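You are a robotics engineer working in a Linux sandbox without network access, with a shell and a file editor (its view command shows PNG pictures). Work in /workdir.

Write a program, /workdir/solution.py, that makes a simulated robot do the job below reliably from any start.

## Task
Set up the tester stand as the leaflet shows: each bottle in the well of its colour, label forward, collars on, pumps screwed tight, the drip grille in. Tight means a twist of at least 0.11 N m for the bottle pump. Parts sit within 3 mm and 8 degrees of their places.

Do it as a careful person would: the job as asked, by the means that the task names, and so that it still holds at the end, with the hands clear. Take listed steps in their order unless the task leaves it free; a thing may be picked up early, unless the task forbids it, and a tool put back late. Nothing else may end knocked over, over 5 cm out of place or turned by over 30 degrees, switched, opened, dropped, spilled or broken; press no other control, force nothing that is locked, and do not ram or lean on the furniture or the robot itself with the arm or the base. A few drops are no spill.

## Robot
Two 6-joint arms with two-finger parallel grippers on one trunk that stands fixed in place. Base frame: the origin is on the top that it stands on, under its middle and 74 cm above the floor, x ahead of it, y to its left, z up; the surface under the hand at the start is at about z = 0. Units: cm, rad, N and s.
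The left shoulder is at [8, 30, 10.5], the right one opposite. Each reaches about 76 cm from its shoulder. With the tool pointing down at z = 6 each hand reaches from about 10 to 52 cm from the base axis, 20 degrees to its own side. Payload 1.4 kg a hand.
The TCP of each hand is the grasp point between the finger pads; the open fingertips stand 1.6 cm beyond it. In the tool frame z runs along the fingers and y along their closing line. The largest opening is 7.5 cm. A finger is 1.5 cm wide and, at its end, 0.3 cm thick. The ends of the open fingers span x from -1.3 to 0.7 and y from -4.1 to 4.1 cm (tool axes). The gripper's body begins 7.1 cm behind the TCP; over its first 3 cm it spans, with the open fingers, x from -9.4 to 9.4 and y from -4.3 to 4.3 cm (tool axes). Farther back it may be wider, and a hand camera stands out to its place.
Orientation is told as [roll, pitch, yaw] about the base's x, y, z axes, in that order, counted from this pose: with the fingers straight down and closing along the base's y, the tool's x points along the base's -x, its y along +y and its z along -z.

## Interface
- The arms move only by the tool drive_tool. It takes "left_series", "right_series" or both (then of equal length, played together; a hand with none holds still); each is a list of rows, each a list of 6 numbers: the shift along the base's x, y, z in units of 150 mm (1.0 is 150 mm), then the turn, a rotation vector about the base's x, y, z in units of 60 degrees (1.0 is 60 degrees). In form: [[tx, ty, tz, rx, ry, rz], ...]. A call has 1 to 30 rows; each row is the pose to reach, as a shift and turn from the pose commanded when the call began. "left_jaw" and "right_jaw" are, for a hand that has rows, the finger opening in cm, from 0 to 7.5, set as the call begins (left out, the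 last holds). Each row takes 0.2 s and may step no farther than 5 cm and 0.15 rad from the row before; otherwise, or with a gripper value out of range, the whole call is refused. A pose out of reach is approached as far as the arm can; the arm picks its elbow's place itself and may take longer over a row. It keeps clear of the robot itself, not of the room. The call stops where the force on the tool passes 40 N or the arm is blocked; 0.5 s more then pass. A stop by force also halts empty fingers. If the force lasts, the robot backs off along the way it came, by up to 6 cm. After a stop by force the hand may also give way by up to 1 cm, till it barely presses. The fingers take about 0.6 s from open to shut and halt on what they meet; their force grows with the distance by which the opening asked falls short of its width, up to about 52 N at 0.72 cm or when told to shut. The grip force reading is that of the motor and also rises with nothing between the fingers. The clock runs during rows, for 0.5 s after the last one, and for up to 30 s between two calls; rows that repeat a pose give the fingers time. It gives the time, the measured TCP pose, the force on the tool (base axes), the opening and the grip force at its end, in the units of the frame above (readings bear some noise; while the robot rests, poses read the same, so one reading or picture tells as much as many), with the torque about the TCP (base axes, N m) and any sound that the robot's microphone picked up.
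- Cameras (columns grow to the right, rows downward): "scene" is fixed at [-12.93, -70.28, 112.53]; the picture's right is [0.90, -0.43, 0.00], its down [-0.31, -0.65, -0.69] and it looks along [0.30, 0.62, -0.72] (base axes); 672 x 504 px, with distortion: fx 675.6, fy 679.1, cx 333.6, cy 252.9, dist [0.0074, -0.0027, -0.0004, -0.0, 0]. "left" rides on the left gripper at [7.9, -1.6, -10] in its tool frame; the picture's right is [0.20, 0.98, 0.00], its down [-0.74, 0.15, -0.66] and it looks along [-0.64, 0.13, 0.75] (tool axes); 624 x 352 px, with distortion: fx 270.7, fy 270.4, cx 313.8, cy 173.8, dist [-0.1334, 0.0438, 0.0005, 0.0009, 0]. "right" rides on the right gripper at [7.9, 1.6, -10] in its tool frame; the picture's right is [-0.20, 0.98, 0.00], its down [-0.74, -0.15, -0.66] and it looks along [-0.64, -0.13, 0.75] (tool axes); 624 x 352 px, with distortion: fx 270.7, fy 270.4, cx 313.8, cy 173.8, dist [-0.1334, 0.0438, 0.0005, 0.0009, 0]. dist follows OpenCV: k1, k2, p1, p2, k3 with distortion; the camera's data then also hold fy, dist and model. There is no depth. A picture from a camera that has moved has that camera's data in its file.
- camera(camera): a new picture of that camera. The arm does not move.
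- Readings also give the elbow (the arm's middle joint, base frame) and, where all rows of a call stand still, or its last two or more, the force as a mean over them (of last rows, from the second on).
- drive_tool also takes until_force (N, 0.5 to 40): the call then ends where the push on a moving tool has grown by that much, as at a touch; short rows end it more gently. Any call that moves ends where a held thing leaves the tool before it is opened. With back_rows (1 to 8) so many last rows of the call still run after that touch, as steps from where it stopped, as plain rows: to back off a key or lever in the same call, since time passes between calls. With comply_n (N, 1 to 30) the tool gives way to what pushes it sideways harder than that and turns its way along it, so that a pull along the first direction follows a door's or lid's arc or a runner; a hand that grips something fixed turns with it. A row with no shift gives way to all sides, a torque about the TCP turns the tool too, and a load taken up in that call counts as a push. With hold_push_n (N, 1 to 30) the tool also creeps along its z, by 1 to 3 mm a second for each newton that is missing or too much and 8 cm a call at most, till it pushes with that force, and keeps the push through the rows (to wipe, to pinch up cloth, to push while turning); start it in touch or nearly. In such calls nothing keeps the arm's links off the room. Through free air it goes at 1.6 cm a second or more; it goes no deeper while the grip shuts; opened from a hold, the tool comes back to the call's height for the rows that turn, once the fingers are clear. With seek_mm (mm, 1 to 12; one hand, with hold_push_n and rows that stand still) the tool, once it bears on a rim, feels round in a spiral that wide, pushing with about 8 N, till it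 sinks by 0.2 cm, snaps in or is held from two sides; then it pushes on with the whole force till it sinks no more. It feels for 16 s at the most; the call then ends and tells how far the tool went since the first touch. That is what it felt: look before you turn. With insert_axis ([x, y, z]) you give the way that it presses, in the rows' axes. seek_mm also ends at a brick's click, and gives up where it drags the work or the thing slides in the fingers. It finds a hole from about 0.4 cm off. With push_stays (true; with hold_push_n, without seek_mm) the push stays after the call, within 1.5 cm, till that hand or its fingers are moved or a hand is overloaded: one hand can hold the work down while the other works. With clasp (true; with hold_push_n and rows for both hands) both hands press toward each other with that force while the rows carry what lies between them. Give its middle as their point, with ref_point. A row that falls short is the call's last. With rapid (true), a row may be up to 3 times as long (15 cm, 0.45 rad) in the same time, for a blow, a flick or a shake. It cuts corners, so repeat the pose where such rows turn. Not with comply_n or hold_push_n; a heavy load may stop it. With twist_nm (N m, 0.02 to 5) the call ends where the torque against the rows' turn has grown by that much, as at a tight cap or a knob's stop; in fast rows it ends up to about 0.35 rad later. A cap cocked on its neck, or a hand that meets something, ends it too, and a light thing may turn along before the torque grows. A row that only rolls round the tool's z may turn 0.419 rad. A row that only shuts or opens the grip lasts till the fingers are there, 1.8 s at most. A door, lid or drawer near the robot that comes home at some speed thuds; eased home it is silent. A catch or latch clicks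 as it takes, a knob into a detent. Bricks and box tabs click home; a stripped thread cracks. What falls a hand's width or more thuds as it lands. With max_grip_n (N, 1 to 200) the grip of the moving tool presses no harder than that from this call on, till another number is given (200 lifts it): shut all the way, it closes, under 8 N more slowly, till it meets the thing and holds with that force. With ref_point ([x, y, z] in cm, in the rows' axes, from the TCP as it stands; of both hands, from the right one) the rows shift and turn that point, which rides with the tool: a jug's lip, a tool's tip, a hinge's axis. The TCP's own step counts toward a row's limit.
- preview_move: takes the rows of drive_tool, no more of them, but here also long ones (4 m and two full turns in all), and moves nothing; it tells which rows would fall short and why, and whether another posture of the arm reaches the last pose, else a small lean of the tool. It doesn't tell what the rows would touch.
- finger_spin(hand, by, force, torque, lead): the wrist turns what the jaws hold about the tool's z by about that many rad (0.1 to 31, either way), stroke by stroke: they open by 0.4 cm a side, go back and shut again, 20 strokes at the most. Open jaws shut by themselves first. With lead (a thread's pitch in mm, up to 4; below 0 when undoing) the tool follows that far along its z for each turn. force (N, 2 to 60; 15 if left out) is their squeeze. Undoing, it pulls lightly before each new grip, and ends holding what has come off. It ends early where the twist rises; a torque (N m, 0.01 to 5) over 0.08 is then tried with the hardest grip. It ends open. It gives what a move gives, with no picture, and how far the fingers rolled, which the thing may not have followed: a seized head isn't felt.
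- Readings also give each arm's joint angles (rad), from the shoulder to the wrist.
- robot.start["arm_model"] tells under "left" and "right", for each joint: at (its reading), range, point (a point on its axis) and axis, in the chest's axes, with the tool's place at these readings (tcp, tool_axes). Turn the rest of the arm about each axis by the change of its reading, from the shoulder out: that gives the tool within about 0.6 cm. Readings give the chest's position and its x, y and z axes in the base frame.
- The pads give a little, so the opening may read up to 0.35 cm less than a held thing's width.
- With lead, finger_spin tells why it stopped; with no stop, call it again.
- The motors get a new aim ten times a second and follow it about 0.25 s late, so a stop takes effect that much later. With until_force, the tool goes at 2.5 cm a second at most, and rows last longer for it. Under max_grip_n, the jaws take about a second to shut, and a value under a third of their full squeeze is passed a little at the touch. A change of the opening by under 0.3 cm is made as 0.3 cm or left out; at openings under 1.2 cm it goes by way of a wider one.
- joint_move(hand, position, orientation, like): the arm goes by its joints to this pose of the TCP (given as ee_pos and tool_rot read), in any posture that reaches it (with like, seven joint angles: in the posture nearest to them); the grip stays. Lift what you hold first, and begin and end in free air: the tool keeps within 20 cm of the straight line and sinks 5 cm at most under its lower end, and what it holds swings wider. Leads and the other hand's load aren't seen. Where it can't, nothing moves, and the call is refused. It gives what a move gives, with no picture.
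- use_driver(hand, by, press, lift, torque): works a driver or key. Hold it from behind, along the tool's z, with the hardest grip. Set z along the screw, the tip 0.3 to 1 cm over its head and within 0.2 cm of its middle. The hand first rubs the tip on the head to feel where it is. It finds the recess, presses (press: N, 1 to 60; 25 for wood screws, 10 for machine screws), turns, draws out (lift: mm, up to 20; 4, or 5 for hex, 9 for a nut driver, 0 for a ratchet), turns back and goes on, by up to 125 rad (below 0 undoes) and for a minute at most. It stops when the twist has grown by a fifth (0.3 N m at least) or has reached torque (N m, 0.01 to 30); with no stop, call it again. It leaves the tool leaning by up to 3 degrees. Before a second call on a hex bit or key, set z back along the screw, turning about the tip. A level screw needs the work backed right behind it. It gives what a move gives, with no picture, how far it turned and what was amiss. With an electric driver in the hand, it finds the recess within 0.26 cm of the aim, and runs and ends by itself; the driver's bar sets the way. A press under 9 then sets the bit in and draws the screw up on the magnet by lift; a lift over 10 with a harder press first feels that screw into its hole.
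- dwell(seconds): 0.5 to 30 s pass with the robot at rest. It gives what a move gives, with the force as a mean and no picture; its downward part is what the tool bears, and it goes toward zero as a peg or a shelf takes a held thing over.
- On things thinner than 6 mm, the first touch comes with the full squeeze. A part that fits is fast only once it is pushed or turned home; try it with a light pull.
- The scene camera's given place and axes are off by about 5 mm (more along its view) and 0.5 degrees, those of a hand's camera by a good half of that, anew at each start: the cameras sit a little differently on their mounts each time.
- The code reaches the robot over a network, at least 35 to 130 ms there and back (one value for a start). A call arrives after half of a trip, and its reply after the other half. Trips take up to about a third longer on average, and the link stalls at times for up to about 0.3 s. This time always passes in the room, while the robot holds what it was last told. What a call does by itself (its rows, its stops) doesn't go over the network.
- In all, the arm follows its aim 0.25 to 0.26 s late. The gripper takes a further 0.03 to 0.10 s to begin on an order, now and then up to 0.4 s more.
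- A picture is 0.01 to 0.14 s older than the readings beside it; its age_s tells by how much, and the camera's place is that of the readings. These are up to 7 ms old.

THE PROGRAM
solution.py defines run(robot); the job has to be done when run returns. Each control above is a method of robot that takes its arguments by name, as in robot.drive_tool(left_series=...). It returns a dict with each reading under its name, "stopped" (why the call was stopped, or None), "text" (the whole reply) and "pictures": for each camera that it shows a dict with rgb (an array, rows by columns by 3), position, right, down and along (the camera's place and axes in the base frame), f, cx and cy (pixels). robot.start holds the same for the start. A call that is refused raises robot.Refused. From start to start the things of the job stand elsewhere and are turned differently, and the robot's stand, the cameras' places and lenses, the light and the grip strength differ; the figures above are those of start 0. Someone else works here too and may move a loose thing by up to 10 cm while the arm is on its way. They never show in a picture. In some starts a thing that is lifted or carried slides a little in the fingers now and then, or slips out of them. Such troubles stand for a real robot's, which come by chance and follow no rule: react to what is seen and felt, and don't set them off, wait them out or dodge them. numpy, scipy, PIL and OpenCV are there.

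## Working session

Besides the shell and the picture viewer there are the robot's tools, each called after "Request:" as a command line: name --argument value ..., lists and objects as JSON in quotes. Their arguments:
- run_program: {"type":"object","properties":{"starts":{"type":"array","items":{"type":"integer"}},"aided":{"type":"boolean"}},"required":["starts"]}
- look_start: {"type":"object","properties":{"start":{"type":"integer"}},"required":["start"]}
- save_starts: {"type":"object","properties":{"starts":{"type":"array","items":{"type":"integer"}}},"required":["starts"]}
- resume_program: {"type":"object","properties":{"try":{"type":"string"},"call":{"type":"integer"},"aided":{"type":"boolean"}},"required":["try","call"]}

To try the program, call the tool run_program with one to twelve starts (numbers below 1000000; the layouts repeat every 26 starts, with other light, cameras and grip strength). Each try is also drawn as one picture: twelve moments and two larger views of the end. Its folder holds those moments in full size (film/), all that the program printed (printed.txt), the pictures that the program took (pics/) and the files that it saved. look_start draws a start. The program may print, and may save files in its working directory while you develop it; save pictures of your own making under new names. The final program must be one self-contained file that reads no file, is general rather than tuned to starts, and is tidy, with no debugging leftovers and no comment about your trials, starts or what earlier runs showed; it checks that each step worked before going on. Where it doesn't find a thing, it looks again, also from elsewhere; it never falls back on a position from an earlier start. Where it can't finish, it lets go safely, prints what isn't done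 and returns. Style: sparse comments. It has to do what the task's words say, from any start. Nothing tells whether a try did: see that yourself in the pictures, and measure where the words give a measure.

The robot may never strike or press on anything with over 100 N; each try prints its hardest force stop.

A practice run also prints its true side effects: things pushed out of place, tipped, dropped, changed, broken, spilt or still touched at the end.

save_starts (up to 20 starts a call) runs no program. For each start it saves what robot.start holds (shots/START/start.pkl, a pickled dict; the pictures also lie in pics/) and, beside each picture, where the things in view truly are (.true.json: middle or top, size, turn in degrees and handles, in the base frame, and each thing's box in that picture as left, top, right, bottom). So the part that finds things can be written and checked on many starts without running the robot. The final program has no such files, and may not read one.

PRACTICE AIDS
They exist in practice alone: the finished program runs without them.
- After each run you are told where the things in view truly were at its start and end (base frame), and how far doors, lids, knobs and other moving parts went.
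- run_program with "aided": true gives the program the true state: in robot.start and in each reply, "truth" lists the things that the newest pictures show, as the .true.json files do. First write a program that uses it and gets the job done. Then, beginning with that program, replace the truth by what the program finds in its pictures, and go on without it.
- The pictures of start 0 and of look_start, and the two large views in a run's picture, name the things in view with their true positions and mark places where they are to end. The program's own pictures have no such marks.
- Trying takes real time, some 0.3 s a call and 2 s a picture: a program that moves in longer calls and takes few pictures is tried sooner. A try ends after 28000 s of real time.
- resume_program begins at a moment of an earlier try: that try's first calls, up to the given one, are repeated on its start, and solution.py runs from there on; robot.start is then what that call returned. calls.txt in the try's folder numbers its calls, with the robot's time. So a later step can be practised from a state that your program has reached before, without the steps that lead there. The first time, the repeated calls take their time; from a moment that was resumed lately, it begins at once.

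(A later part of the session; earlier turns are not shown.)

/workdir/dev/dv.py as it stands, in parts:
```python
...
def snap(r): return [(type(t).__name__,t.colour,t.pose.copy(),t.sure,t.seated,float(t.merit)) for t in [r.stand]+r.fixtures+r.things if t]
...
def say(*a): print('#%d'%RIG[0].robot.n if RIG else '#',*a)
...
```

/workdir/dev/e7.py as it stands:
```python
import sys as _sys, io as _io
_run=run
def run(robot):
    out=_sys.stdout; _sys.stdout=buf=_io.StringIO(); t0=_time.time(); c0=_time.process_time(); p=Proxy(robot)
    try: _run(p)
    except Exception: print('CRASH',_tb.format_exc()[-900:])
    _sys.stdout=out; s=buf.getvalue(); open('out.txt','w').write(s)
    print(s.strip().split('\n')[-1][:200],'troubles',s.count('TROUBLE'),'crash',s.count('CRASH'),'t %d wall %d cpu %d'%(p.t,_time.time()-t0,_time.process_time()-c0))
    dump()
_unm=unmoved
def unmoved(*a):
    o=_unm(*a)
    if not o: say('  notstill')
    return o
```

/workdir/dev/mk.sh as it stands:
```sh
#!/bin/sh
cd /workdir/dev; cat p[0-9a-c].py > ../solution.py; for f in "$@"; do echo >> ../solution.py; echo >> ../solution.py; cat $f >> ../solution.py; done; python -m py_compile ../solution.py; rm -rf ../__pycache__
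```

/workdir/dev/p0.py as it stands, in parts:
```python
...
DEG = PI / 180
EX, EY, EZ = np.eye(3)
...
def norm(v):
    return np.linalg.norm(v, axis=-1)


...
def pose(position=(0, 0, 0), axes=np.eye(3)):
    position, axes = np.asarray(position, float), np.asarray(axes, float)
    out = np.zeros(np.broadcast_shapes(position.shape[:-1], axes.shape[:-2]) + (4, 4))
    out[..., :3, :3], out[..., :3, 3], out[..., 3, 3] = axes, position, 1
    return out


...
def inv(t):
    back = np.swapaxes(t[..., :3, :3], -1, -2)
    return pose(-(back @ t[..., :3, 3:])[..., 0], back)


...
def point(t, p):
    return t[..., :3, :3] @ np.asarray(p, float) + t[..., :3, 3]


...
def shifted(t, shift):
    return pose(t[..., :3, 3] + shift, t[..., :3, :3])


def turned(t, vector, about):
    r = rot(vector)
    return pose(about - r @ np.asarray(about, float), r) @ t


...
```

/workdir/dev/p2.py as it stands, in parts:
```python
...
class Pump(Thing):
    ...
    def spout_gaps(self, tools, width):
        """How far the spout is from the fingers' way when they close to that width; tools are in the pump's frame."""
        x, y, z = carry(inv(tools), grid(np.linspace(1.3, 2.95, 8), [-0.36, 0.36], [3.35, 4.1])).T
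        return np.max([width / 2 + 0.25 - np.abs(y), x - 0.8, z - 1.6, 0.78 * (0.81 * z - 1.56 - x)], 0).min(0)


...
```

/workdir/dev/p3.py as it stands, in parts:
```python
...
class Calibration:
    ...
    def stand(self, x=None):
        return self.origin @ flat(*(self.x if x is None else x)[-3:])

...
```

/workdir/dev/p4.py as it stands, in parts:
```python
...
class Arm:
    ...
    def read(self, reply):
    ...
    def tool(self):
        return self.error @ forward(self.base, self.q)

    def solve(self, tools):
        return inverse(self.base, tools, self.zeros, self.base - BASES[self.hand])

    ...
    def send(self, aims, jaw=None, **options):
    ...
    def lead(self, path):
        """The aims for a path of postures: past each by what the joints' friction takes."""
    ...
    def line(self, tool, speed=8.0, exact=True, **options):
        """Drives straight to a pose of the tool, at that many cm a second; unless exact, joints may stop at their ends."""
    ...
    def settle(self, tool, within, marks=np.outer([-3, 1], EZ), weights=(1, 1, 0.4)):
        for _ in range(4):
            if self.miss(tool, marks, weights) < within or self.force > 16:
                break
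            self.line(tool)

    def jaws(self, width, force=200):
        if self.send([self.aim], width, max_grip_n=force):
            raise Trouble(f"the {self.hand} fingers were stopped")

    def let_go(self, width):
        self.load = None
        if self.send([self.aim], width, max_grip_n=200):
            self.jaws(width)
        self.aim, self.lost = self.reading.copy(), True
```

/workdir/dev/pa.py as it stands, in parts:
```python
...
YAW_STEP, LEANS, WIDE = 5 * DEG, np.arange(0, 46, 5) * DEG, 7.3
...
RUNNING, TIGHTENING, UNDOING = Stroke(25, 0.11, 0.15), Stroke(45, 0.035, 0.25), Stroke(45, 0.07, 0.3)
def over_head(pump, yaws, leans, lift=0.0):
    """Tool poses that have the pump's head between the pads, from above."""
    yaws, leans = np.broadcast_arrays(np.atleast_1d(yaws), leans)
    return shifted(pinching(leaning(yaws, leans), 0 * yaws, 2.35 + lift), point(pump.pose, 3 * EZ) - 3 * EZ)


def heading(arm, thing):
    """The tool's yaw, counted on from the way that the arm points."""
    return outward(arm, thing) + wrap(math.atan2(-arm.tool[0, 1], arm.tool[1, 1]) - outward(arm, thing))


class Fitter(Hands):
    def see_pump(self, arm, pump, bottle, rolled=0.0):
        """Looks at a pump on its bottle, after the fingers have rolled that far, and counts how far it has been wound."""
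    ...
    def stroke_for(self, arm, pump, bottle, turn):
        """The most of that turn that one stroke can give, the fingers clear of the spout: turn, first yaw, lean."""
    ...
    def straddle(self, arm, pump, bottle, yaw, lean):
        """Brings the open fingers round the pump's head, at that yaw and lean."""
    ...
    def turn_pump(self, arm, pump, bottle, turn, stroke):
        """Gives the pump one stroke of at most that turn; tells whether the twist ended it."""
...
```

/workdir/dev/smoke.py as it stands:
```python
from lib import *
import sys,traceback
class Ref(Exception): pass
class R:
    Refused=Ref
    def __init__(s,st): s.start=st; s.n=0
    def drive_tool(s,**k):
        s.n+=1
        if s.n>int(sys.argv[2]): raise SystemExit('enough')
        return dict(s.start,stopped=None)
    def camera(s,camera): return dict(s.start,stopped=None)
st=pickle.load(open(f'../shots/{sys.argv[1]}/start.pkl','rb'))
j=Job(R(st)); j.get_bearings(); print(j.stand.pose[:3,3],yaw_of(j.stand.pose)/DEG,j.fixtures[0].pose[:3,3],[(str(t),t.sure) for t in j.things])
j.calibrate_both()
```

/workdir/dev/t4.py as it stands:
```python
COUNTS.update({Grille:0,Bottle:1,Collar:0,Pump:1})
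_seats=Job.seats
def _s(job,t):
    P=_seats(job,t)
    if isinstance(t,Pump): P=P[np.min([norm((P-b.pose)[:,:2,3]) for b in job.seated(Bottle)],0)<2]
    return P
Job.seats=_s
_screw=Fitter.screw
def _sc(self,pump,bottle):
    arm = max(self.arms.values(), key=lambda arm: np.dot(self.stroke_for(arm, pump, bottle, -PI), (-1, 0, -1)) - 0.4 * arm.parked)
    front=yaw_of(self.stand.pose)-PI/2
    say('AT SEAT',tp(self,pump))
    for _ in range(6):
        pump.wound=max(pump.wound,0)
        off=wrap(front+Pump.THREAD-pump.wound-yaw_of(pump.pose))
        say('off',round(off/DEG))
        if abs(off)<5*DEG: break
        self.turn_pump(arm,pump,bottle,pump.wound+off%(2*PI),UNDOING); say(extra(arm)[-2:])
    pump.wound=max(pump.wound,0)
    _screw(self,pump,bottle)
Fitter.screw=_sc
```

```bash
cd /workdir/runs; for s in 3034 3033 3031 3025; do echo == $s; sed -n '/SEAT pump/,$p' 046_start$s/out.txt | grep -v LAST | cut -c1-230; done
```

```text
== 3034
#102   SEAT pump True (0.02 -0.08 0.01|4.1 0.3 7.7)
#102 AT SEAT TRUE [36.3, 34.6, 9.9] yaw -14.0 tilt 0
#102 off -73
#111   turn l 287 0.3 True wound 5 seen -12 TRUE [36.4, 34.6, 9.9] yaw -12.0 tilt 0
#111 []
#111 off -73
#117   turn l 292 0.3 True wound 5 seen -11 TRUE [36.4, 34.6, 9.9] yaw -11.0 tilt 0
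#117 []
#117 off -73
#124   turn l 292 0.3 True wound 5 seen -11 TRUE [36.4, 34.6, 9.9] yaw -11.0 tilt 0
#124 []
#124 off -73
#131   turn l 292 0.3 True wound 4 seen -11 TRUE [36.4, 34.6, 9.9] yaw -10.0 tilt 0
#131 []
#131 off -73
#137   turn l 292 0.3 True wound 4 seen -11 TRUE [36.4, 34.6, 9.9] yaw -11.0 tilt 0
#137 []
#137 off -73
#144   turn l 291 0.3 True wound 4 seen -11 TRUE [36.4, 34.6, 9.9] yaw -12.0 tilt 0
#144 []
#152   turn l -708 0.15 False wound 191 seen 162 TRUE [36.8, 36.0, 9.8] yaw 160.0 tilt 0
#160   turn l -522 0.15 False wound 381 seen -28 TRUE [36.2, 34.7, 9.6] yaw -27.0 tilt 0
#168   turn l -331 0.15 False wound 567 seen 146 TRUE [36.9, 35.9, 9.5] yaw 144.0 tilt 0
#175   turn l -145 0.15 False wound 714 seen -1 TRUE [36.5, 34.6, 9.3] yaw 0.0 tilt 0
#183   turn l -52 0.25 True wound 732 seen -19 TRUE [36.3, 34.6, 9.3] yaw -18.0 tilt 0
#190   turn l -52 0.25 True wound 733 seen -19 TRUE [36.3, 34.6, 9.3] yaw -18.0 tilt 0
#191 work 350.0 []
The tester stand is set up.
== 3033
#90   SEAT pump True (-0.02 0.17 -0.01|-3.7 -1.4 -6.1)
#90 AT SEAT TRUE [36.8, -22.2, 9.9] yaw 165.0 tilt 0
#90 off 122
#100   turn r 122 0.3 True wound -7 seen 164 TRUE [36.6, -22.2, 9.9] yaw 169.0 tilt 0
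#100 []
#100 off 116
#106   turn r 116 0.3 True wound -2 seen 165 TRUE [36.6, -22.2, 9.9] yaw 171.0 tilt 0
#106 []
#106 off 114
#112   turn r 114 0.3 True wound -0 seen 166 TRUE [36.6, -22.2, 9.9] yaw 171.0 tilt 0
#112 []
#112 off 114
#118   turn r 114 0.3 True wound -1 seen 166 TRUE [36.6, -22.2, 9.9] yaw 170.0 tilt 0
#118 []
#118 off 113
#124   turn r 113 0.3 True wound -1 seen 167 TRUE [36.6, -22.2, 9.9] yaw 170.0 tilt 0
#124 []
#124 off 112
#130   turn r 112 0.3 True wound -1 seen 168 TRUE [36.6, -22.2, 9.9] yaw 170.0 tilt 0
#130 []
#138   turn r -713 0.15 False wound 188 seen -20 TRUE [36.3, -23.6, 9.8] yaw -19.0 tilt 0
#147   turn r -525 0.15 False wound 375 seen 153 TRUE [36.8, -22.2, 9.6] yaw 154.0 tilt 0
#155   turn r -338 0.15 False wound 559 seen -31 TRUE [36.2, -23.5, 9.5] yaw -30.0 tilt 0
#162   turn r -154 0.15 False wound 710 seen 178 TRUE [36.5, -22.2, 9.3] yaw 177.0 tilt 0
#169   turn r -52 0.25 True wound 725 seen 163 TRUE [36.7, -22.2, 9.3] yaw 163.0 tilt 0
#175   turn r -52 0.25 True wound 725 seen 163 TRUE [36.7, -22.2, 9.3] yaw 163.0 tilt 0
#176 work 299.8 []
The tester stand is set up.
== 3031
#100   SEAT pump True (0.04 -0.13 0.09|-3.7 -1.1 -6.0)
#100 AT SEAT TRUE [36.0, -12.5, 9.9] yaw -132.0 tilt 0
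#100 off 62
#109   turn r 62 0.3 True wound -7 seen -135 TRUE [35.9, -12.4, 9.9] yaw -127.0 tilt 0
#109 []
#109 off 55
#116   turn r 55 0.3 True wound -2 seen -134 TRUE [35.9, -12.5, 9.9] yaw -127.0 tilt 0
#116 []
#116 off 53
#122   turn r 53 0.3 True wound -1 seen -133 TRUE [35.9, -12.5, 9.9] yaw -126.0 tilt 0
#122 []
#122 off 53
#128   turn r 53 0.3 True wound -1 seen -132 TRUE [35.9, -12.4, 9.9] yaw -127.0 tilt 0
#128 []
#128 off 52
#134   turn r 52 0.3 True wound -2 seen -131 TRUE [35.9, -12.4, 9.9] yaw -127.0 tilt 0
#134 []
#134 off 50
#140   turn r 50 0.3 True wound -1 seen -130 TRUE [35.9, -12.4, 9.9] yaw -127.0 tilt 0
#140 []
#147   turn r -713 0.15 False wound 146 seen 84 TRUE [37.3, -13.0, 9.8] yaw 83.0 tilt 0
#154   turn r -567 0.15 False wound 225 seen 5 TRUE [36.6, -13.6, 9.7] yaw 5.0 tilt 0
#162   turn r -487 0.15 False wound 373 seen -143 TRUE [36.1, -12.3, 9.6] yaw -144.0 tilt 0
#171   turn r -339 0.15 False wound 523 seen 67 TRUE [37.2, -13.2, 9.5] yaw 66.0 tilt 0
#178   turn r -189 0.15 False wound 586 seen 4 TRUE [36.6, -13.6, 9.4] yaw 5.0 tilt 0
#186   turn r -127 0.15 False wound 711 seen -121 TRUE [35.9, -12.6, 9.3] yaw -117.0 tilt 0
#193   turn r -52 0.25 True wound 725 seen -134 TRUE [36.0, -12.4, 9.3] yaw -134.0 tilt 0
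#202   turn r -52 0.25 True wound 724 seen -134 TRUE [36.0, -12.4, 9.3] yaw -134.0 tilt 0
#203 work 328.9 []
The tester stand is set up.
== 3025
#109   SEAT pump True (0.01 -0.27 0.08|-5.4 0.0 -4.4)
#109 AT SEAT TRUE [36.1, -28.6, 9.9] yaw -147.0 tilt 0
#109 off 74
#118   turn r 74 0.3 True wound -8 seen -147 TRUE [36.1, -28.7, 9.9] yaw -142.0 tilt 0
#118 []
#118 off 67
#124   turn r 67 0.3 True wound -1 seen -145 TRUE [36.1, -28.7, 9.9] yaw -142.0 tilt 0
#124 []
#124 off 65
#130   turn r 65 0.3 True wound -1 seen -144 TRUE [36.1, -28.7, 9.9] yaw -143.0 tilt 0
#130 []
#130 off 64
#136   turn r 64 0.3 True wound -2 seen -142 TRUE [36.1, -28.7, 9.9] yaw -143.0 tilt 0
#136 []
#136 off 61
#142   turn r 61 0.3 True wound -2 seen -139 TRUE [36.0, -28.7, 9.9] yaw -142.0 tilt 0
#142 []
#142 off 59
#148   turn r 59 0.3 True wound -3 seen -137 TRUE [36.1, -28.7, 9.9] yaw -143.0 tilt 0
#148 []
#154   turn r -713 0.15 False wound 93 seen 130 TRUE [37.0, -28.8, 9.9] yaw 128.0 tilt 0
#163   turn r -619 0.15 False wound 252 seen -28 TRUE [36.1, -29.9, 9.7] yaw -33.0 tilt 0
#173   turn r -461 0.15 False wound 440 seen 144 TRUE [37.0, -28.7, 9.6] yaw 139.0 tilt 0
#182   turn r -273 0.15 False wound 627 seen -43 TRUE [36.0, -29.8, 9.4] yaw -46.0 tilt 0
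#190   turn r -86 0.15 False wound 714 seen -131 TRUE [36.0, -28.8, 9.3] yaw -131.0 tilt 0
#198   turn r -52 0.25 True wound 733 seen -150 TRUE [36.1, -28.7, 9.3] yaw -149.0 tilt 0
#207   turn r -52 0.25 True wound 732 seen -149 TRUE [36.1, -28.7, 9.3] yaw -149.0 tilt 0
#208 work 354.0 []
The tester stand is set up.
```

```bash
cd /workdir/dev; python - <<'E'
s=open('t4.py').read()
s=s[:s.index("    for _ in range(6):")]+'''
    def tb():
        self.snap(arm.hand); T=self.robot.truth or []
        return [(t['name'][:10],t['centre'],t['yaw'],t['tilt']) for t in T if norm(np.array(t['centre'][:2])-bottle.pose[:2,3])<2.5],arm.reply[arm.hand+'_contact_force']
    for pre in (0,60,170,420):
        say('=== pre',pre); pump.wound=0
        for _ in range(4):
            if pump.wound<pre*DEG-.3: self.turn_pump(arm,pump,bottle,-(pre*DEG-pump.wound),RUNNING)
        for _ in range(4):
            if pump.wound>1.3: self.turn_pump(arm,pump,bottle,pump.wound-1.,RUNNING)
        turn,yaw,lean=self.stroke_for(arm,pump,bottle,pump.wound+1.2); say('stroke',turn,lean)
        self.straddle(arm,pump,bottle,yaw,lean); self.see_pump(arm,pump,bottle); arm.settle(over_head(pump,yaw,lean)[0],.2); arm.jaws(0,25)
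        axis=point(pump.pose,3*EZ)
        def spin(turn,rise,tw):
            tools=[shifted(turned(arm.tool,s*turn*EZ,axis),s*rise*EZ) for s in np.linspace(0,1,3+int(abs(turn)/.05))[1:]]
            return arm.send(arm.lead(arm.solve(inv(arm.error)@np.array(tools))[0])[0],twist_nm=tw)
        say('back',str(spin(pump.wound+.35,.25,.12))[:60],tb())
        z=arm.tool[2,3]; arm.line(shifted(arm.tool,.7*EZ),2,free=False); say('lifted',tb())
        say('spin',str(spin(.6,0,.1))[:60],tb())
        arm.line(shifted(arm.tool,-1.*EZ),2,free=False); say('lowered',tb())
        rolled=heading(arm,pump)-yaw; arm.let_go(WIDE); self.see_pump(arm,pump,bottle,rolled); say('released',tb())
    pump.wound=0
    _screw(self,pump,bottle)
Fitter.screw=_sc
'''
open('t5.py','w').write(s)
E
./mk.sh dv.py t5.py e7.py; timeout 500 python smoke.py 39 22 | tail -1 | cut -c1-100
```

```text
[ 43.607 -16.566   0.   ] -46.932988172651186 [63.964  5.624  0.406] [('blue bottle', np.False_), ('enough
```

Request:
run_program --starts '[3034,3033]' --aided true

```text
start 3034: the program ran to its end; ended at 531 s after 278 calls; force stops 0; side effects: none; picture: runs/047_start3034/film.png
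truly, at the start (base frame, cm): blue tester bottle middle [49.0, 32.6, 5.7], turned -17.0 degrees; tester collar middle [19.8, 27.5, 0.5], turned -150.0 degrees; orange tester bottle middle [46.8, 62.6, 5.7], turned 145.0 degrees; tester collar middle [21.8, 42.5, 0.5], turned 40.0 degrees; green tester bottle middle [47.2, 44.9, 5.7], turned 48.0 degrees; tester collar middle [39.1, 1.1, 0.5], turned 53.0 degrees; pink tester bottle middle [32.2, 63.8, 5.7], turned 115.0 degrees; tester collar middle [50.8, -3.9, 0.5], turned -154.0 degrees; drip grille middle [16.2, 58.4, 0.7], turned 140.0 degrees; bottle pump middle [22.3, 14.2, 1.5], turned 153.0 degrees; bottle pump middle [50.0, 14.2, 1.6], turned -4.0 degrees; bottle pump middle [19.5, -21.1, 1.5], turned 173.0 degrees; bottle pump middle [47.5, -3.5, 1.5], turned -8.0 degrees
truly, at the end (base frame, cm): blue tester bottle middle [36.5, 35.3, 6.5], turned -92.0 degrees; tester collar middle [19.8, 27.5, 0.5], turned -150.0 degrees; orange tester bottle middle [46.8, 62.6, 5.7], turned 145.0 degrees; tester collar middle [21.8, 42.5, 0.5], turned 40.0 degrees; green tester bottle middle [47.2, 44.9, 5.7], turned 48.0 degrees; tester collar middle [39.1, 1.1, 0.5], turned 53.0 degrees; pink tester bottle middle [32.2, 63.8, 5.7], turned 115.0 degrees; tester collar middle [50.8, -3.9, 0.5], turned -154.0 degrees; drip grille middle [16.2, 58.4, 0.7], turned 140.0 degrees; bottle pump middle [22.3, 14.2, 1.5], turned 153.0 degrees; bottle pump middle [36.8, 35.9, 9.3], turned 154.0 degrees; bottle pump middle [19.5, -21.1, 1.5], turned 173.0 degrees; bottle pump middle [47.5, -3.5, 1.5], turned -8.0 degrees; detangler middle [17.5, -70.5, 4.0], turned -80.0 degrees; gift tray middle [31.5, -75.0, 1.8],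 turned -90.0 degrees; bath foam middle [9.5, -75.5, 4.0], turned -85.0 degrees
The tester stand is set up. troubles 0 crash 0 t 530 wall 411 cpu 54

start 3033: the program ran to its end; ended at 493 s after 268 calls; force stops 0; side effects: none; picture: runs/047_start3033/film.png
truly, at the start (base frame, cm): blue tester bottle middle [47.5, 3.2, 5.7], turned 152.0 degrees; tester collar middle [43.6, -26.8, 0.5], turned -59.0 degrees; orange tester bottle middle [36.9, -2.3, 5.7], turned -136.0 degrees; tester collar middle [46.1, -35.2, 0.5], turned 109.0 degrees; green tester bottle middle [31.3, 10.3, 5.7], turned 39.0 degrees; tester collar middle [46.5, -41.2, 0.5], turned 18.0 degrees; pink tester bottle middle [12.5, -13.7, 5.7], turned 4.0 degrees; tester collar middle [6.9, -62.6, 0.5], turned 143.0 degrees; drip grille middle [21.0, 4.9, 0.7], turned -87.0 degrees; bottle pump middle [20.6, -37.0, 1.5], turned 142.0 degrees; bottle pump middle [23.5, -46.3, 1.5], turned 162.0 degrees; bottle pump middle [39.9, -51.2, 1.5], turned -133.0 degrees; bottle pump middle [20.9, -62.4, 1.5], turned -43.0 degrees; leaflet middle [62.8, -25.8, 13.3], turned -90.0 degrees; sealed cotton pads carton middle [68.0, 27.0, 4.5], turned -89.0 degrees; sealed tint gloves carton middle [68.0, 55.0, 4.5], turned -82.0 degrees
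truly, at the end (base frame, cm): blue tester bottle middle [47.5, 3.2, 5.7], turned 152.0 degrees; tester collar middle [43.6, -26.8, 0.5], turned -59.0 degrees; orange tester bottle middle [36.5, -22.9, 6.5], turned -92.0 degrees; tester collar middle [46.1, -35.2, 0.5], turned 109.0 degrees; green tester bottle middle [31.3, 10.3, 5.7], turned 39.0 degrees; tester collar middle [46.5, -41.2, 0.5], turned 18.0 degrees; pink tester bottle middle [12.5, -13.7, 5.7], turned 4.0 degrees; tester collar middle [6.9, -62.6, 0.5], turned 143.0 degrees; drip grille middle [21.0, 4.9, 0.7], turned -87.0 degrees; bottle pump middle [36.0, -23.4, 9.3], turned -48.0 degrees; bottle pump middle [23.5, -46.3, 1.5], turned 162.0 degrees; bottle pump middle [39.9, -51.2, 1.5], turned -133.0 degrees; bottle pump middle [20.9, -62.4, 1.5], turned -43.0 degrees
The tester stand is set up. troubles 0 crash 0 t 492 wall 400 cpu 55
```

```bash
cd /workdir/runs; for s in 3034 3033; do echo == $s; sed -n '/SEAT pump/,$p' 047_start$s/out.txt | grep -v LAST | cut -c1-230; done
```

```text
== 3034
#108   SEAT pump True (-0.02 -0.22 -0.01|4.3 0.2 3.4)
#108 AT SEAT TRUE [36.2, 34.6, 9.9] yaw -19.0 tilt 0
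#108 === pre 0
#108 stroke 1.2 0.0
#115 back stopped in row 4 (left hand): the torque grew by the amount  ([('blue teste', [36.5, 35.3, 6.5], -88.0, 0), ('bottle pum', [36.3, 34.7, 10.0], -16.0, 0)], [-0.1, 0.3, -0.4])
#117 lifted ([('blue teste', [36.5, 35.4, 6.9], -88.0, 0), ('bottle pum', [36.3, 34.7, 10.3], -16.0, 0)], [-1.8, -1.1, -4.4])
#119 spin stopped in row 3 (left hand): the torque grew by the amount  ([('blue teste', [36.5, 35.4, 6.9], -88.0, 0), ('bottle pum', [36.3, 34.7, 10.3], -16.0, 0)], [-0.3, 0.3, -2.0])
#121 lowered ([('blue teste', [36.4, 35.3, 6.5], -88.0, 1), ('bottle pum', [36.2, 34.6, 9.9], -16.0, 1)], [2.7, 0.5, 4.4])
#124 released ([('blue teste', [36.5, 35.3, 6.5], -88.0, 0), ('bottle pum', [36.3, 34.6, 9.9], -17.0, 0)], [0.3, 0.3, -0.4])
#124 === pre 60
#130   turn l -60 0.15 False wound 59 seen -67 TRUE [35.8, 35.1, 9.9] yaw -77.0 tilt 0
#130 stroke 2.0943951023931944 0.08726646259971647
#138 back None ([('blue teste', [36.4, 35.3, 6.5], -89.0, 1), ('bottle pum', [36.3, 34.6, 10.1], 3.0, 0)], [2.3, 0.1, 1.5])
#140 lifted ([('blue teste', [36.5, 35.3, 6.5], -89.0, 0), ('bottle pum', [36.3, 34.6, 10.7], 3.0, 0)], [-1.9, -1.3, -2.0])
#142 spin None ([('blue teste', [36.5, 35.3, 6.5], -88.0, 0), ('bottle pum', [36.7, 34.7, 10.6], 37.0, 0)], [2.3, 0.1, 0.7])
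#144 lowered ([('blue teste', [36.5, 35.3, 6.5], -90.0, 1), ('bottle pum', [36.9, 34.8, 9.9], 37.0, 1)], [2.5, -0.3, 1.5])
#147 released ([('blue teste', [36.5, 35.4, 6.5], -90.0, 0), ('bottle pum', [36.9, 34.8, 9.9], 37.0, 0)], [2.4, 0.5, 1.0])
#147 === pre 170
#154   turn l -170 0.15 False wound 168 seen -122 TRUE [36.0, 35.8, 9.8] yaw -133.0 tilt 0
#161   turn l 111 0.15 False wound 58 seen -12 TRUE [36.2, 34.6, 9.9] yaw -23.0 tilt 0
#161 stroke 2.206908468147756 0.08726646259971647
#168 back None ([('blue teste', [36.6, 35.3, 6.5], -88.0, 1), ('bottle pum', [37.3, 35.1, 10.1], 67.0, 2)], [-2.7, -0.1, -1.5])
#170 lifted ([('blue teste', [36.5, 35.3, 6.5], -88.0, 0), ('bottle pum', [37.0, 35.0, 10.9], 68.0, 2)], [-2.7, 0.0, -1.6])
#172 spin None ([('blue teste', [36.5, 35.3, 6.5], -89.0, 0), ('bottle pum', [36.9, 35.4, 10.8], 102.0, 2)], [2.0, -0.4, 1.1])
#174 lowered ([('blue teste', [36.4, 35.3, 6.5], -89.0, 1), ('bottle pum', [37.0, 35.4, 10.3], 102.0, 2)], [1.4, 0.2, 1.0])
#177 released ([('blue teste', [36.5, 35.3, 6.5], -89.0, 0), ('bottle pum', [37.2, 35.5, 9.9], 103.0, 0)], [0.7, -0.9, 0.4])
#177 === pre 420
#185   turn l -420 0.15 False wound 132 seen -30 TRUE [36.1, 34.7, 9.8] yaw -31.0 tilt 0
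#194   turn l -288 0.15 False wound 321 seen 141 TRUE [37.0, 35.9, 9.7] yaw 141.0 tilt 0
#202   turn l -99 0.15 False wound 420 seen 42 TRUE [37.0, 34.8, 9.6] yaw 42.0 tilt 0
#210   turn l 363 0.15 False wound 233 seen -131 TRUE [35.9, 35.7, 9.7] yaw -130.0 tilt 0
#217   turn l 176 0.15 False wound 60 seen 43 TRUE [37.0, 34.8, 9.9] yaw 44.0 tilt 0
#217 stroke 2.2413630994928093 0.08726646259971647
#223 back None ([('blue teste', [36.5, 35.3, 6.5], -88.0, 0), ('bottle pum', [37.0, 35.7, 10.2], 122.0, 1)], [2.0, 0.8, 1.1])
#225 lifted ([('blue teste', [36.5, 35.3, 6.5], -88.0, 0), ('bottle pum', [36.8, 35.7, 11.0], 122.0, 1)], [-2.7, -1.1, -1.8])
#227 spin None ([('blue teste', [36.4, 35.3, 6.5], -89.0, 1), ('bottle pum', [36.3, 35.8, 11.0], 156.0, 1)], [1.2, -0.4, 0.1])
#229 lowered ([('blue teste', [36.4, 35.3, 6.5], -90.0, 1), ('bottle pum', [36.6, 35.9, 10.0], 156.0, 1)], [2.6, 0.2, 0.9])
#232 released ([('blue teste', [36.6, 35.3, 6.5], -90.0, 0), ('bottle pum', [36.9, 36.0, 9.9], 156.0, 0)], [2.2, 1.1, 0.7])
#240   turn l -713 0.15 False wound 181 seen -25 TRUE [36.2, 34.7, 9.8] yaw -24.0 tilt 0
#248   turn l -532 0.15 False wound 367 seen 149 TRUE [36.9, 35.9, 9.6] yaw 148.0 tilt 0
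#255   turn l -346 0.15 False wound 546 seen -31 TRUE [36.1, 34.7, 9.5] yaw -31.0 tilt 0
#262   turn l -167 0.15 False wound 711 seen 165 TRUE [36.7, 36.0, 9.3] yaw 163.0 tilt 0
#269   turn l -52 0.25 True wound 721 seen 154 TRUE [36.8, 36.0, 9.3] yaw 154.0 tilt 0
#275   turn l -52 0.25 True wound 722 seen 153 TRUE [36.8, 35.9, 9.3] yaw 154.0 tilt 0
#276 work 526.3 []
The tester stand is set up.
== 3033
#105   SEAT pump True (0.01 0.16 -0.02|-3.3 -1.4 -6.6)
#105 AT SEAT TRUE [36.8, -22.3, 9.9] yaw 152.0 tilt 0
#105 === pre 0
#105 stroke 1.2 0.0
#114 back stopped in row 6 (right hand): the torque grew by the amount ([('orange tes', [36.5, -22.9, 6.5], -88.0, 0), ('bottle pum', [36.8, -22.3, 9.9], 157.0, 0)], [-0.3, -1.5, -1.0])
#116 lifted ([('orange tes', [36.5, -22.9, 6.9], -88.0, 1), ('bottle pum', [36.9, -22.2, 10.3], 157.0, 1)], [-2.3, -1.4, -2.7])
#118 spin stopped in row 3 (right hand): the torque grew by the amount ([('orange tes', [36.5, -22.9, 6.8], -88.0, 0), ('bottle pum', [36.8, -22.3, 10.3], 157.0, 0)], [-0.6, -0.7, -2.1])
#120 lowered ([('orange tes', [36.5, -22.9, 6.5], -88.0, 0), ('bottle pum', [36.8, -22.3, 9.9], 157.0, 1)], [2.3, 0.6, 4.3])
#123 released ([('orange tes', [36.5, -22.9, 6.5], -88.0, 0), ('bottle pum', [36.8, -22.2, 9.9], 156.0, 0)], [0.3, -0.1, 0.4])
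#123 === pre 60
#130   turn r -60 0.15 False wound 60 seen 96 TRUE [37.3, -22.8, 9.9] yaw 97.0 tilt 0
#130 stroke 2.2494575658213734 0.08726646259971647
#136 back None ([('orange tes', [36.5, -22.9, 6.5], -88.0, 0), ('bottle pum', [36.5, -22.2, 10.1], 177.0, 0)], [2.2, 1.3, 0.8])
#138 lifted ([('orange tes', [36.5, -22.9, 6.5], -88.0, 0), ('bottle pum', [36.5, -22.2, 10.8], 177.0, 1)], [-2.6, -0.9, -1.4])
#140 spin None ([('orange tes', [36.5, -22.9, 6.5], -88.0, 0), ('bottle pum', [36.3, -22.5, 10.7], -150.0, 1)], [1.6, 0.2, 0.5])
#142 lowered ([('orange tes', [36.5, -22.9, 6.5], -88.0, 0), ('bottle pum', [36.3, -22.5, 10.7], -149.0, 1)], [1.0, 0.9, 5.5])
#145 released ([('orange tes', [36.5, -22.9, 6.5], -88.0, 0), ('bottle pum', [36.1, -22.3, 9.9], -151.0, 0)], [0.9, -0.1, 0.5])
#145 === pre 170
#151   turn r -170 0.15 False wound 171 seen 37 TRUE [36.9, -23.5, 9.8] yaw 37.0 tilt 0
#158   turn r 114 0.15 False wound 58 seen 151 TRUE [36.9, -22.3, 9.9] yaw 151.0 tilt 0
#158 stroke 2.205981016265904 0.08726646259971647
#163 back None ([('orange tes', [36.5, -22.9, 6.5], -89.0, 0), ('bottle pum', [36.0, -22.4, 10.0], -133.0, 1)], [-2.1, -0.3, 1.1])
#165 lifted ([('orange tes', [36.5, -22.9, 6.5], -89.0, 0), ('bottle pum', [35.9, -22.4, 10.6], -133.0, 1)], [-2.4, -1.0, -2.3])
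#167 spin None ([('orange tes', [36.5, -22.9, 6.5], -89.0, 0), ('bottle pum', [35.7, -22.8, 10.5], -100.0, 1)], [1.2, -0.1, 0.3])
#169 lowered ([('orange tes', [36.4, -22.9, 6.5], -90.0, 1), ('bottle pum', [35.7, -22.7, 9.9], -99.0, 1)], [3.1, 0.2, 2.8])
#172 released ([('orange tes', [36.4, -22.9, 6.5], -90.0, 0), ('bottle pum', [35.7, -22.8, 9.9], -99.0, 0)], [1.8, 0.9, 0.0])
#172 === pre 420
#178   turn r -420 0.15 False wound 124 seen 138 TRUE [37.0, -22.4, 9.8] yaw 137.0 tilt 0
#185   turn r -296 0.15 False wound 291 seen -29 TRUE [36.2, -23.5, 9.7] yaw -28.0 tilt 0
#192   turn r -129 0.15 False wound 418 seen -156 TRUE [36.2, -22.2, 9.6] yaw -156.0 tilt 0
#200   turn r 360 0.15 False wound 231 seen 30 TRUE [36.9, -23.5, 9.7] yaw 32.0 tilt 0
#207   turn r 174 0.15 False wound 58 seen -156 TRUE [36.2, -22.3, 9.9] yaw -155.0 tilt 0
#207 stroke 2.2144361197853017 0.08726646259971647
#213 back None ([('orange tes', [36.5, -22.9, 6.5], -88.0, 0), ('bottle pum', [35.7, -23.1, 10.1], -79.0, 1)], [2.3, 1.2, 0.4])
#215 lifted ([('orange tes', [36.5, -22.9, 6.5], -88.0, 0), ('bottle pum', [35.6, -23.1, 10.8], -79.0, 1)], [-2.4, -1.2, -1.8])
#217 spin None ([('orange tes', [36.5, -22.9, 6.5], -89.0, 0), ('bottle pum', [35.7, -23.6, 10.7], -45.0, 2)], [2.4, 1.1, 1.0])
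#219 lowered ([('orange tes', [36.4, -22.9, 6.5], -90.0, 0), ('bottle pum', [35.9, -23.4, 9.9], -45.0, 1)], [2.5, 0.3, 3.2])
#222 released ([('orange tes', [36.4, -23.0, 6.5], -90.0, 0), ('bottle pum', [35.9, -23.5, 9.9], -45.0, 0)], [1.4, -0.1, 1.0])
#229   turn r -713 0.15 False wound 172 seen 142 TRUE [36.9, -22.4, 9.8] yaw 141.0 tilt 0
#236   turn r -541 0.15 False wound 345 seen -31 TRUE [36.1, -23.5, 9.6] yaw -30.0 tilt 0
#244   turn r -368 0.15 False wound 531 seen 143 TRUE [37.0, -22.3, 9.5] yaw 142.0 tilt 0
#251   turn r -181 0.15 False wound 708 seen -34 TRUE [36.1, -23.5, 9.3] yaw -33.0 tilt 0
#259   turn r -52 0.25 True wound 724 seen -50 TRUE [36.0, -23.4, 9.3] yaw -48.0 tilt 0
#265   turn r -52 0.25 True wound 724 seen -50 TRUE [36.0, -23.4, 9.3] yaw -48.0 tilt 0
#266 work 488.1 []
The tester stand is set up.
```

```bash
cd /workdir/dev; python - <<'E'
s=open('t4.py').read().replace('Collar:0','Collar:1').replace('isinstance(t,Pump): P','isinstance(t,(Pump,Collar)): P')
s=s[:s.index("    for _ in range(6):")]+'''
    def tb():
        self.snap(arm.hand); T=self.robot.truth or []
        return [(t['centre'][2],t['yaw'],t['tilt']) for t in T if norm(np.array(t['centre'][:2])-bottle.pose[:2,3])<2.5 and 'collar' not in t['name']],arm.reply[arm.hand+'_contact_force'][2]
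    S=[(20,.35),(32,.35),(45,.35),(60,0),(60,.18)]
    if self.stand.pose[1,3]<0: S=[(25,.35),(38,.35),(60,.35),(60,.1),(60,0)]
    for pre,lift in S:
        say('=== pre',pre,lift); pump.wound=0
        turn,yaw,lean=self.stroke_for(arm,pump,bottle,2.2); yaw+=pre*DEG
        if pump.spout_gaps(inv(pump.pose)@over_head(pump,yaw,lean),2.7)[0]<.2:
            for d in (.2,-.2,.4,-.4,.6,-.6,.8,1.0):
                if pump.spout_gaps(inv(pump.pose)@over_head(pump,yaw+d,lean),2.7)[0]>.3: yaw+=d; break
        self.straddle(arm,pump,bottle,yaw,lean); self.see_pump(arm,pump,bottle); arm.settle(over_head(pump,yaw,lean)[0],.2); arm.jaws(0,25)
        axis=point(pump.pose,3*EZ); say('gripped',tb())
        def spin(turn,rise,tw):
            tools=[shifted(turned(arm.tool,s*turn*EZ,axis),s*rise*EZ) for s in np.linspace(0,1,3+int(abs(turn)/.06))[1:]]
            return bool(arm.send(arm.lead(arm.solve(inv(arm.error)@np.array(tools))[0])[0],twist_nm=tw))
        say('in',spin(-pre*DEG,-.05,.15),tb())
        say('back',spin((pre+15)*DEG,lift+.05,.12),tb())
        say('on',spin(30*DEG,0,.12),tb())
        if lift: arm.line(shifted(arm.tool,-(lift+.15)*EZ),2,free=False); say('lowered',tb())
        rolled=heading(arm,pump)-yaw; arm.let_go(WIDE); self.see_pump(arm,pump,bottle,rolled); say('released',tb())
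        self.turn_pump(arm,pump,bottle,.5,RUNNING)
    pump.wound=0
    _screw(self,pump,bottle)
Fitter.screw=_sc
'''
open('t5.py','w').write(s)
E
./mk.sh dv.py t5.py e7.py; timeout 500 python smoke.py 39 22 | tail -1 | cut -c1-100
```

```text
[ 43.607 -16.566   0.   ] -46.932988172651186 [63.964  5.624  0.406] [('blue bottle', np.False_), ('enough
```

Request:
run_program --starts '[3034,3033]' --aided true

```text
start 3034: the program ran to its end; ended at 498 s after 285 calls; force stops 0; side effects: none; picture: runs/048_start3034/film.png
truly, at the start (base frame, cm): blue tester bottle middle [49.0, 32.6, 5.7], turned -17.0 degrees; tester collar middle [19.8, 27.5, 0.5], turned -150.0 degrees; orange tester bottle middle [46.8, 62.6, 5.7], turned 145.0 degrees; tester collar middle [21.8, 42.5, 0.5], turned 40.0 degrees; green tester bottle middle [47.2, 44.9, 5.7], turned 48.0 degrees; tester collar middle [39.1, 1.1, 0.5], turned 53.0 degrees; pink tester bottle middle [32.2, 63.8, 5.7], turned 115.0 degrees; tester collar middle [50.8, -3.9, 0.5], turned -154.0 degrees; drip grille middle [16.2, 58.4, 0.7], turned 140.0 degrees; bottle pump middle [22.3, 14.2, 1.5], turned 153.0 degrees; bottle pump middle [50.0, 14.2, 1.6], turned -4.0 degrees; bottle pump middle [19.5, -21.1, 1.5], turned 173.0 degrees; bottle pump middle [47.5, -3.5, 1.5], turned -8.0 degrees
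truly, at the end (base frame, cm): blue tester bottle middle [36.5, 35.3, 6.5], turned -92.0 degrees; tester collar middle [19.8, 27.5, 0.5], turned -150.0 degrees; orange tester bottle middle [46.8, 62.6, 5.7], turned 145.0 degrees; tester collar middle [36.5, 35.3, 10.3], turned 51.0 degrees; green tester bottle middle [47.2, 44.9, 5.7], turned 48.0 degrees; tester collar middle [39.1, 1.1, 0.5], turned 53.0 degrees; pink tester bottle middle [32.2, 63.8, 5.7], turned 115.0 degrees; tester collar middle [50.8, -3.9, 0.5], turned -154.0 degrees; drip grille middle [16.2, 58.4, 0.7], turned 140.0 degrees; bottle pump middle [22.3, 14.2, 1.5], turned 153.0 degrees; bottle pump middle [35.9, 35.0, 9.3], turned -60.0 degrees; bottle pump middle [19.5, -21.1, 1.5], turned 173.0 degrees; bottle pump middle [47.5, -3.5, 1.5], turned -8.0 degrees; detangler middle [17.5, -70.5, 4.0], turned -80.0 degrees; gift tray middle [31.5, -75.0, 1.8], turned -90.0 degrees; bath foam middle [9.5, -75.5, 4.0], turned -85.0 degrees
The tester stand is set up. troubles 0 crash 0 t 497 wall 450 cpu 56

start 3033: the program ran to its end; ended at 508 s after 318 calls; force stops 0; side effects: none; picture: runs/048_start3033/film.png
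truly, at the start (base frame, cm): blue tester bottle middle [47.5, 3.2, 5.7], turned 152.0 degrees; tester collar middle [43.6, -26.8, 0.5], turned -59.0 degrees; orange tester bottle middle [36.9, -2.3, 5.7], turned -136.0 degrees; tester collar middle [46.1, -35.2, 0.5], turned 109.0 degrees; green tester bottle middle [31.3, 10.3, 5.7], turned 39.0 degrees; tester collar middle [46.5, -41.2, 0.5], turned 18.0 degrees; pink tester bottle middle [12.5, -13.7, 5.7], turned 4.0 degrees; tester collar middle [6.9, -62.6, 0.5], turned 143.0 degrees; drip grille middle [21.0, 4.9, 0.7], turned -87.0 degrees; bottle pump middle [20.6, -37.0, 1.5], turned 142.0 degrees; bottle pump middle [23.5, -46.3, 1.5], turned 162.0 degrees; bottle pump middle [39.9, -51.2, 1.5], turned -133.0 degrees; bottle pump middle [20.9, -62.4, 1.5], turned -43.0 degrees; leaflet middle [62.8, -25.8, 13.3], turned -90.0 degrees; sealed cotton pads carton middle [68.0, 27.0, 4.5], turned -89.0 degrees; sealed tint gloves carton middle [68.0, 55.0, 4.5], turned -82.0 degrees
truly, at the end (base frame, cm): blue tester bottle middle [47.5, 3.2, 5.7], turned 152.0 degrees; tester collar middle [43.6, -26.8, 0.5], turned -59.0 degrees; orange tester bottle middle [36.5, -22.9, 6.5], turned -92.0 degrees; tester collar middle [46.1, -35.2, 0.5], turned 109.0 degrees; green tester bottle middle [31.3, 10.3, 5.7], turned 39.0 degrees; tester collar middle [46.5, -41.2, 0.5], turned 18.0 degrees; pink tester bottle middle [12.5, -13.7, 5.7], turned 4.0 degrees; tester collar middle [36.4, -22.9, 10.3], turned -129.0 degrees; drip grille middle [21.0, 4.9, 0.7], turned -87.0 degrees; bottle pump middle [20.6, -37.0, 1.5], turned 142.0 degrees; bottle pump middle [23.5, -46.3, 1.5], turned 162.0 degrees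; bottle pump middle [39.9, -51.2, 1.5], turned -133.0 degrees; bottle pump middle [37.2, -22.6, 9.3], turned 112.0 degrees; small mirror middle [45.5, 67.8, 4.7], turned -110.0 degrees; grooved post middle [47.0, 78.0, 5.2], turned -98.0 degrees
The tester stand is set up. troubles 0 crash 0 t 507 wall 494 cpu 55
```

```bash
cd /workdir/runs; for s in 3034 3033; do echo == $s; sed -n '/SEAT pump/,$p' 048_start$s/out.txt | grep -v LAST | cut -c1-130; done
```

```text
== 3034
#129   SEAT pump True (0.04 0.07 0.08|4.8 0.7 3.6)
#129 AT SEAT TRUE [36.3, 34.6, 9.9] yaw -18.0 tilt 0
#129 === pre 20 0.35
#135 gripped ([(6.5, -88.0, 0), (9.9, -15.0, 0)], 0.0)
#137 in False ([(6.5, -92.0, 0), (9.9, -34.0, 1)], 0.8)
#139 back False ([(6.5, -88.0, 0), (10.2, 0.0, 1)], -1.5)
#141 on False ([(6.5, -89.0, 0), (10.1, 30.0, 1)], -1.4)
#143 lowered ([(6.5, -89.0, 0), (9.9, 31.0, 1)], 3.1)
#146 released ([(6.5, -89.0, 0), (9.9, 31.0, 0)], -0.3)
#152   turn l 29 0.15 False wound -68 seen 56 TRUE [37.1, 34.9, 9.9] yaw 56.0 tilt 0
#152 === pre 32 0.35
#157 gripped ([(6.5, -88.0, 0), (9.9, 56.0, 0)], 0.7)
#159 in False ([(6.5, -90.0, 1), (9.9, 25.0, 1)], 2.2)
#161 back False ([(6.5, -89.0, 0), (10.3, 72.0, 1)], -1.7)
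#163 on False ([(6.5, -89.0, 0), (10.3, 102.0, 1)], 0.9)
#165 lowered ([(6.5, -89.0, 0), (9.9, 102.0, 1)], 1.4)
#168 released ([(6.5, -89.0, 0), (9.9, 102.0, 0)], 1.4)
#175   turn l 29 0.15 False wound -75 seen 131 TRUE [37.0, 35.8, 9.9] yaw 131.0 tilt 0
#175 === pre 45 0.35
#180 gripped ([(6.5, -90.0, 0), (9.9, 131.0, 0)], -0.2)
#182 in False ([(6.5, -92.0, 0), (9.9, 86.0, 0)], 0.3)
#184 back False ([(6.5, -88.0, 0), (10.3, 145.0, 0)], 0.7)
#186 on False ([(6.5, -88.0, 0), (10.4, 175.0, 0)], 0.3)
#188 lowered ([(6.5, -88.0, 0), (10.2, 176.0, 0)], 0.7)
#191 released ([(6.5, -88.0, 0), (9.9, 176.0, 0)], 1.3)
#197   turn l 29 0.15 True wound -46 seen 177 TRUE [36.5, 36.0, 9.9] yaw 176.0 tilt 0
#197 === pre 60 0
#201 gripped ([(6.6, -90.0, 3), (10.1, 176.0, 3)], 1.3)
#203 in False ([(6.6, -91.0, 4), (10.0, 116.0, 4)], 1.1)
#205 back False ([(6.6, -89.0, 3), (10.1, -169.0, 4)], -0.5)
#207 on False ([(6.6, -89.0, 2), (10.1, -140.0, 4)], 1.8)
#210 released ([(6.5, -89.0, 0), (9.9, -139.0, 0)], 1.0)
#217   turn l 29 0.15 False wound -72 seen -111 TRUE [35.8, 35.6, 9.9] yaw -111.0 tilt 0
#217 === pre 60 0.18
#221 gripped ([(6.5, -89.0, 0), (9.9, -111.0, 1)], 0.5)
#223 in False ([(6.5, -92.0, 1), (9.9, -170.0, 1)], 0.9)
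#225 back False ([(6.5, -89.0, 0), (10.0, -95.0, 2)], 0.7)
#227 on False ([(6.5, -89.0, 0), (10.0, -65.0, 2)], 0.7)
#229 lowered ([(6.5, -89.0, 0), (10.0, -65.0, 3)], 3.8)
#232 released ([(6.5, -89.0, 0), (9.9, -62.0, 0)], 0.4)
#238   turn l 29 0.15 False wound -76 seen -34 TRUE [36.1, 34.7, 9.9] yaw -34.0 tilt 0
#245   turn l -713 0.15 False wound 183 seen 142 TRUE [37.0, 35.9, 9.8] yaw 141.0 tilt 0
#252   turn l -529 0.15 False wound 356 seen -30 TRUE [36.2, 34.7, 9.6] yaw -29.0 tilt 0
#261   turn l -357 0.15 False wound 543 seen 143 TRUE [36.9, 35.9, 9.5] yaw 143.0 tilt 0
#268   turn l -170 0.15 False wound 710 seen -24 TRUE [36.2, 34.7, 9.3] yaw -26.0 tilt 0
#275   turn l -52 0.25 True wound 744 seen -58 TRUE [35.9, 34.9, 9.3] yaw -58.0 tilt 0
#282   turn l -52 0.25 True wound 745 seen -60 TRUE [35.9, 35.0, 9.3] yaw -60.0 tilt 0
#283 work 494.0 []
The tester stand is set up.
== 3033
#157   SEAT pump True (-0.02 0.13 -0.02|-2.8 -1.2 -6.5)
#157 AT SEAT TRUE [36.9, -22.3, 9.9] yaw 151.0 tilt 0
#157 === pre 25 0.35
#163 gripped ([(6.5, -90.0, 0), (9.9, 151.0, 0)], -0.1)
#165 in False ([(6.5, -92.0, 1), (9.9, 134.0, 1)], 0.6)
#167 back False ([(6.5, -89.0, 0), (10.4, 173.0, 1)], -1.9)
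#169 on False ([(6.5, -89.0, 0), (10.4, -157.0, 1)], -1.5)
#171 lowered ([(6.5, -90.0, 0), (10.1, -157.0, 1)], 1.2)
#174 released ([(6.5, -90.0, 0), (9.9, -157.0, 0)], 1.7)
#181   turn r 29 0.15 False wound -79 seen -136 TRUE [35.9, -22.4, 9.9] yaw -133.0 tilt 0
#181 === pre 38 0.35
#185 gripped ([(6.5, -90.0, 0), (9.9, -132.0, 0)], 0.4)
#187 in False ([(6.5, -91.0, 1), (9.9, -168.0, 1)], 1.0)
#189 back False ([(6.5, -88.0, 0), (10.2, -116.0, 1)], -0.1)
#191 on False ([(6.5, -89.0, 1), (10.0, -86.0, 1)], 0.8)
#193 lowered ([(6.5, -89.0, 0), (9.9, -86.0, 1)], 3.1)
#196 released ([(6.5, -89.0, 0), (9.9, -86.0, 0)], 0.9)
#203   turn r 29 0.15 False wound -75 seen -61 TRUE [35.8, -23.3, 9.9] yaw -59.0 tilt 0
#203 === pre 60 0.35
#208 gripped ([(6.5, -89.0, 0), (9.9, -59.0, 0)], 0.1)
#210 in False ([(6.5, -92.0, 0), (9.9, -118.0, 0)], 0.2)
#212 back False ([(6.5, -88.0, 0), (10.5, -43.0, 0)], 1.3)
#214 on False ([(6.5, -88.0, 0), (10.6, -13.0, 0)], 1.3)
#216 lowered ([(6.5, -88.0, 0), (10.4, -13.0, 1)], 1.0)
#219 released ([(6.5, -88.0, 0), (9.9, -15.0, 0)], 1.7)
#227   turn r 29 0.15 True wound -48 seen -13 TRUE [36.3, -23.5, 9.9] yaw -14.0 tilt 0
#227 === pre 60 0.1
#232 gripped ([(6.6, -90.0, 3), (10.1, -14.0, 3)], 1.1)
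#234 in False ([(6.6, -91.0, 3), (10.0, -74.0, 3)], 0.3)
#236 back False ([(6.6, -88.0, 2), (10.1, 0.0, 3)], 0.3)
#238 on False ([(6.6, -89.0, 3), (10.1, 30.0, 4)], 0.7)
#240 lowered ([(6.6, -89.0, 3), (10.1, 30.0, 4)], 1.2)
#243 released ([(6.5, -89.0, 0), (9.9, 29.0, 0)], 1.3)
#250   turn r 29 0.15 False wound -72 seen 59 TRUE [37.2, -23.3, 9.9] yaw 61.0 tilt 0
#250 === pre 60 0
#254 gripped ([(6.5, -90.0, 0), (9.9, 63.0, 1)], -0.6)
#256 in False ([(6.5, -92.0, 0), (9.9, 4.0, 0)], 0.8)
#258 back False ([(6.5, -89.0, 0), (9.9, 78.0, 0)], 1.2)
#260 on False ([(6.5, -89.0, 0), (9.9, 108.0, 1)], 1.3)
#263 released ([(6.5, -89.0, 0), (9.9, 108.0, 0)], 0.2)
#270   turn r 29 0.15 False wound -77 seen 136 TRUE [36.9, -22.4, 9.9] yaw 136.0 tilt 0
#277   turn r -713 0.15 False wound 167 seen -32 TRUE [36.1, -23.5, 9.8] yaw -31.0 tilt 0
#285   turn r -545 0.15 False wound 353 seen 142 TRUE [37.0, -22.3, 9.6] yaw 141.0 tilt 0
#293   turn r -359 0.15 False wound 529 seen -33 TRUE [36.1, -23.5, 9.5] yaw -33.0 tilt 0
#301   turn r -184 0.15 False wound 711 seen 145 TRUE [36.9, -22.3, 9.3] yaw 144.0 tilt 0
#308   turn r -52 0.25 True wound 743 seen 113 TRUE [37.2, -22.6, 9.3] yaw 113.0 tilt 0
#315   turn r -52 0.25 True wound 745 seen 111 TRUE [37.2, -22.6, 9.3] yaw 112.0 tilt 0
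#316 work 502.6 []
The tester stand is set up.
```

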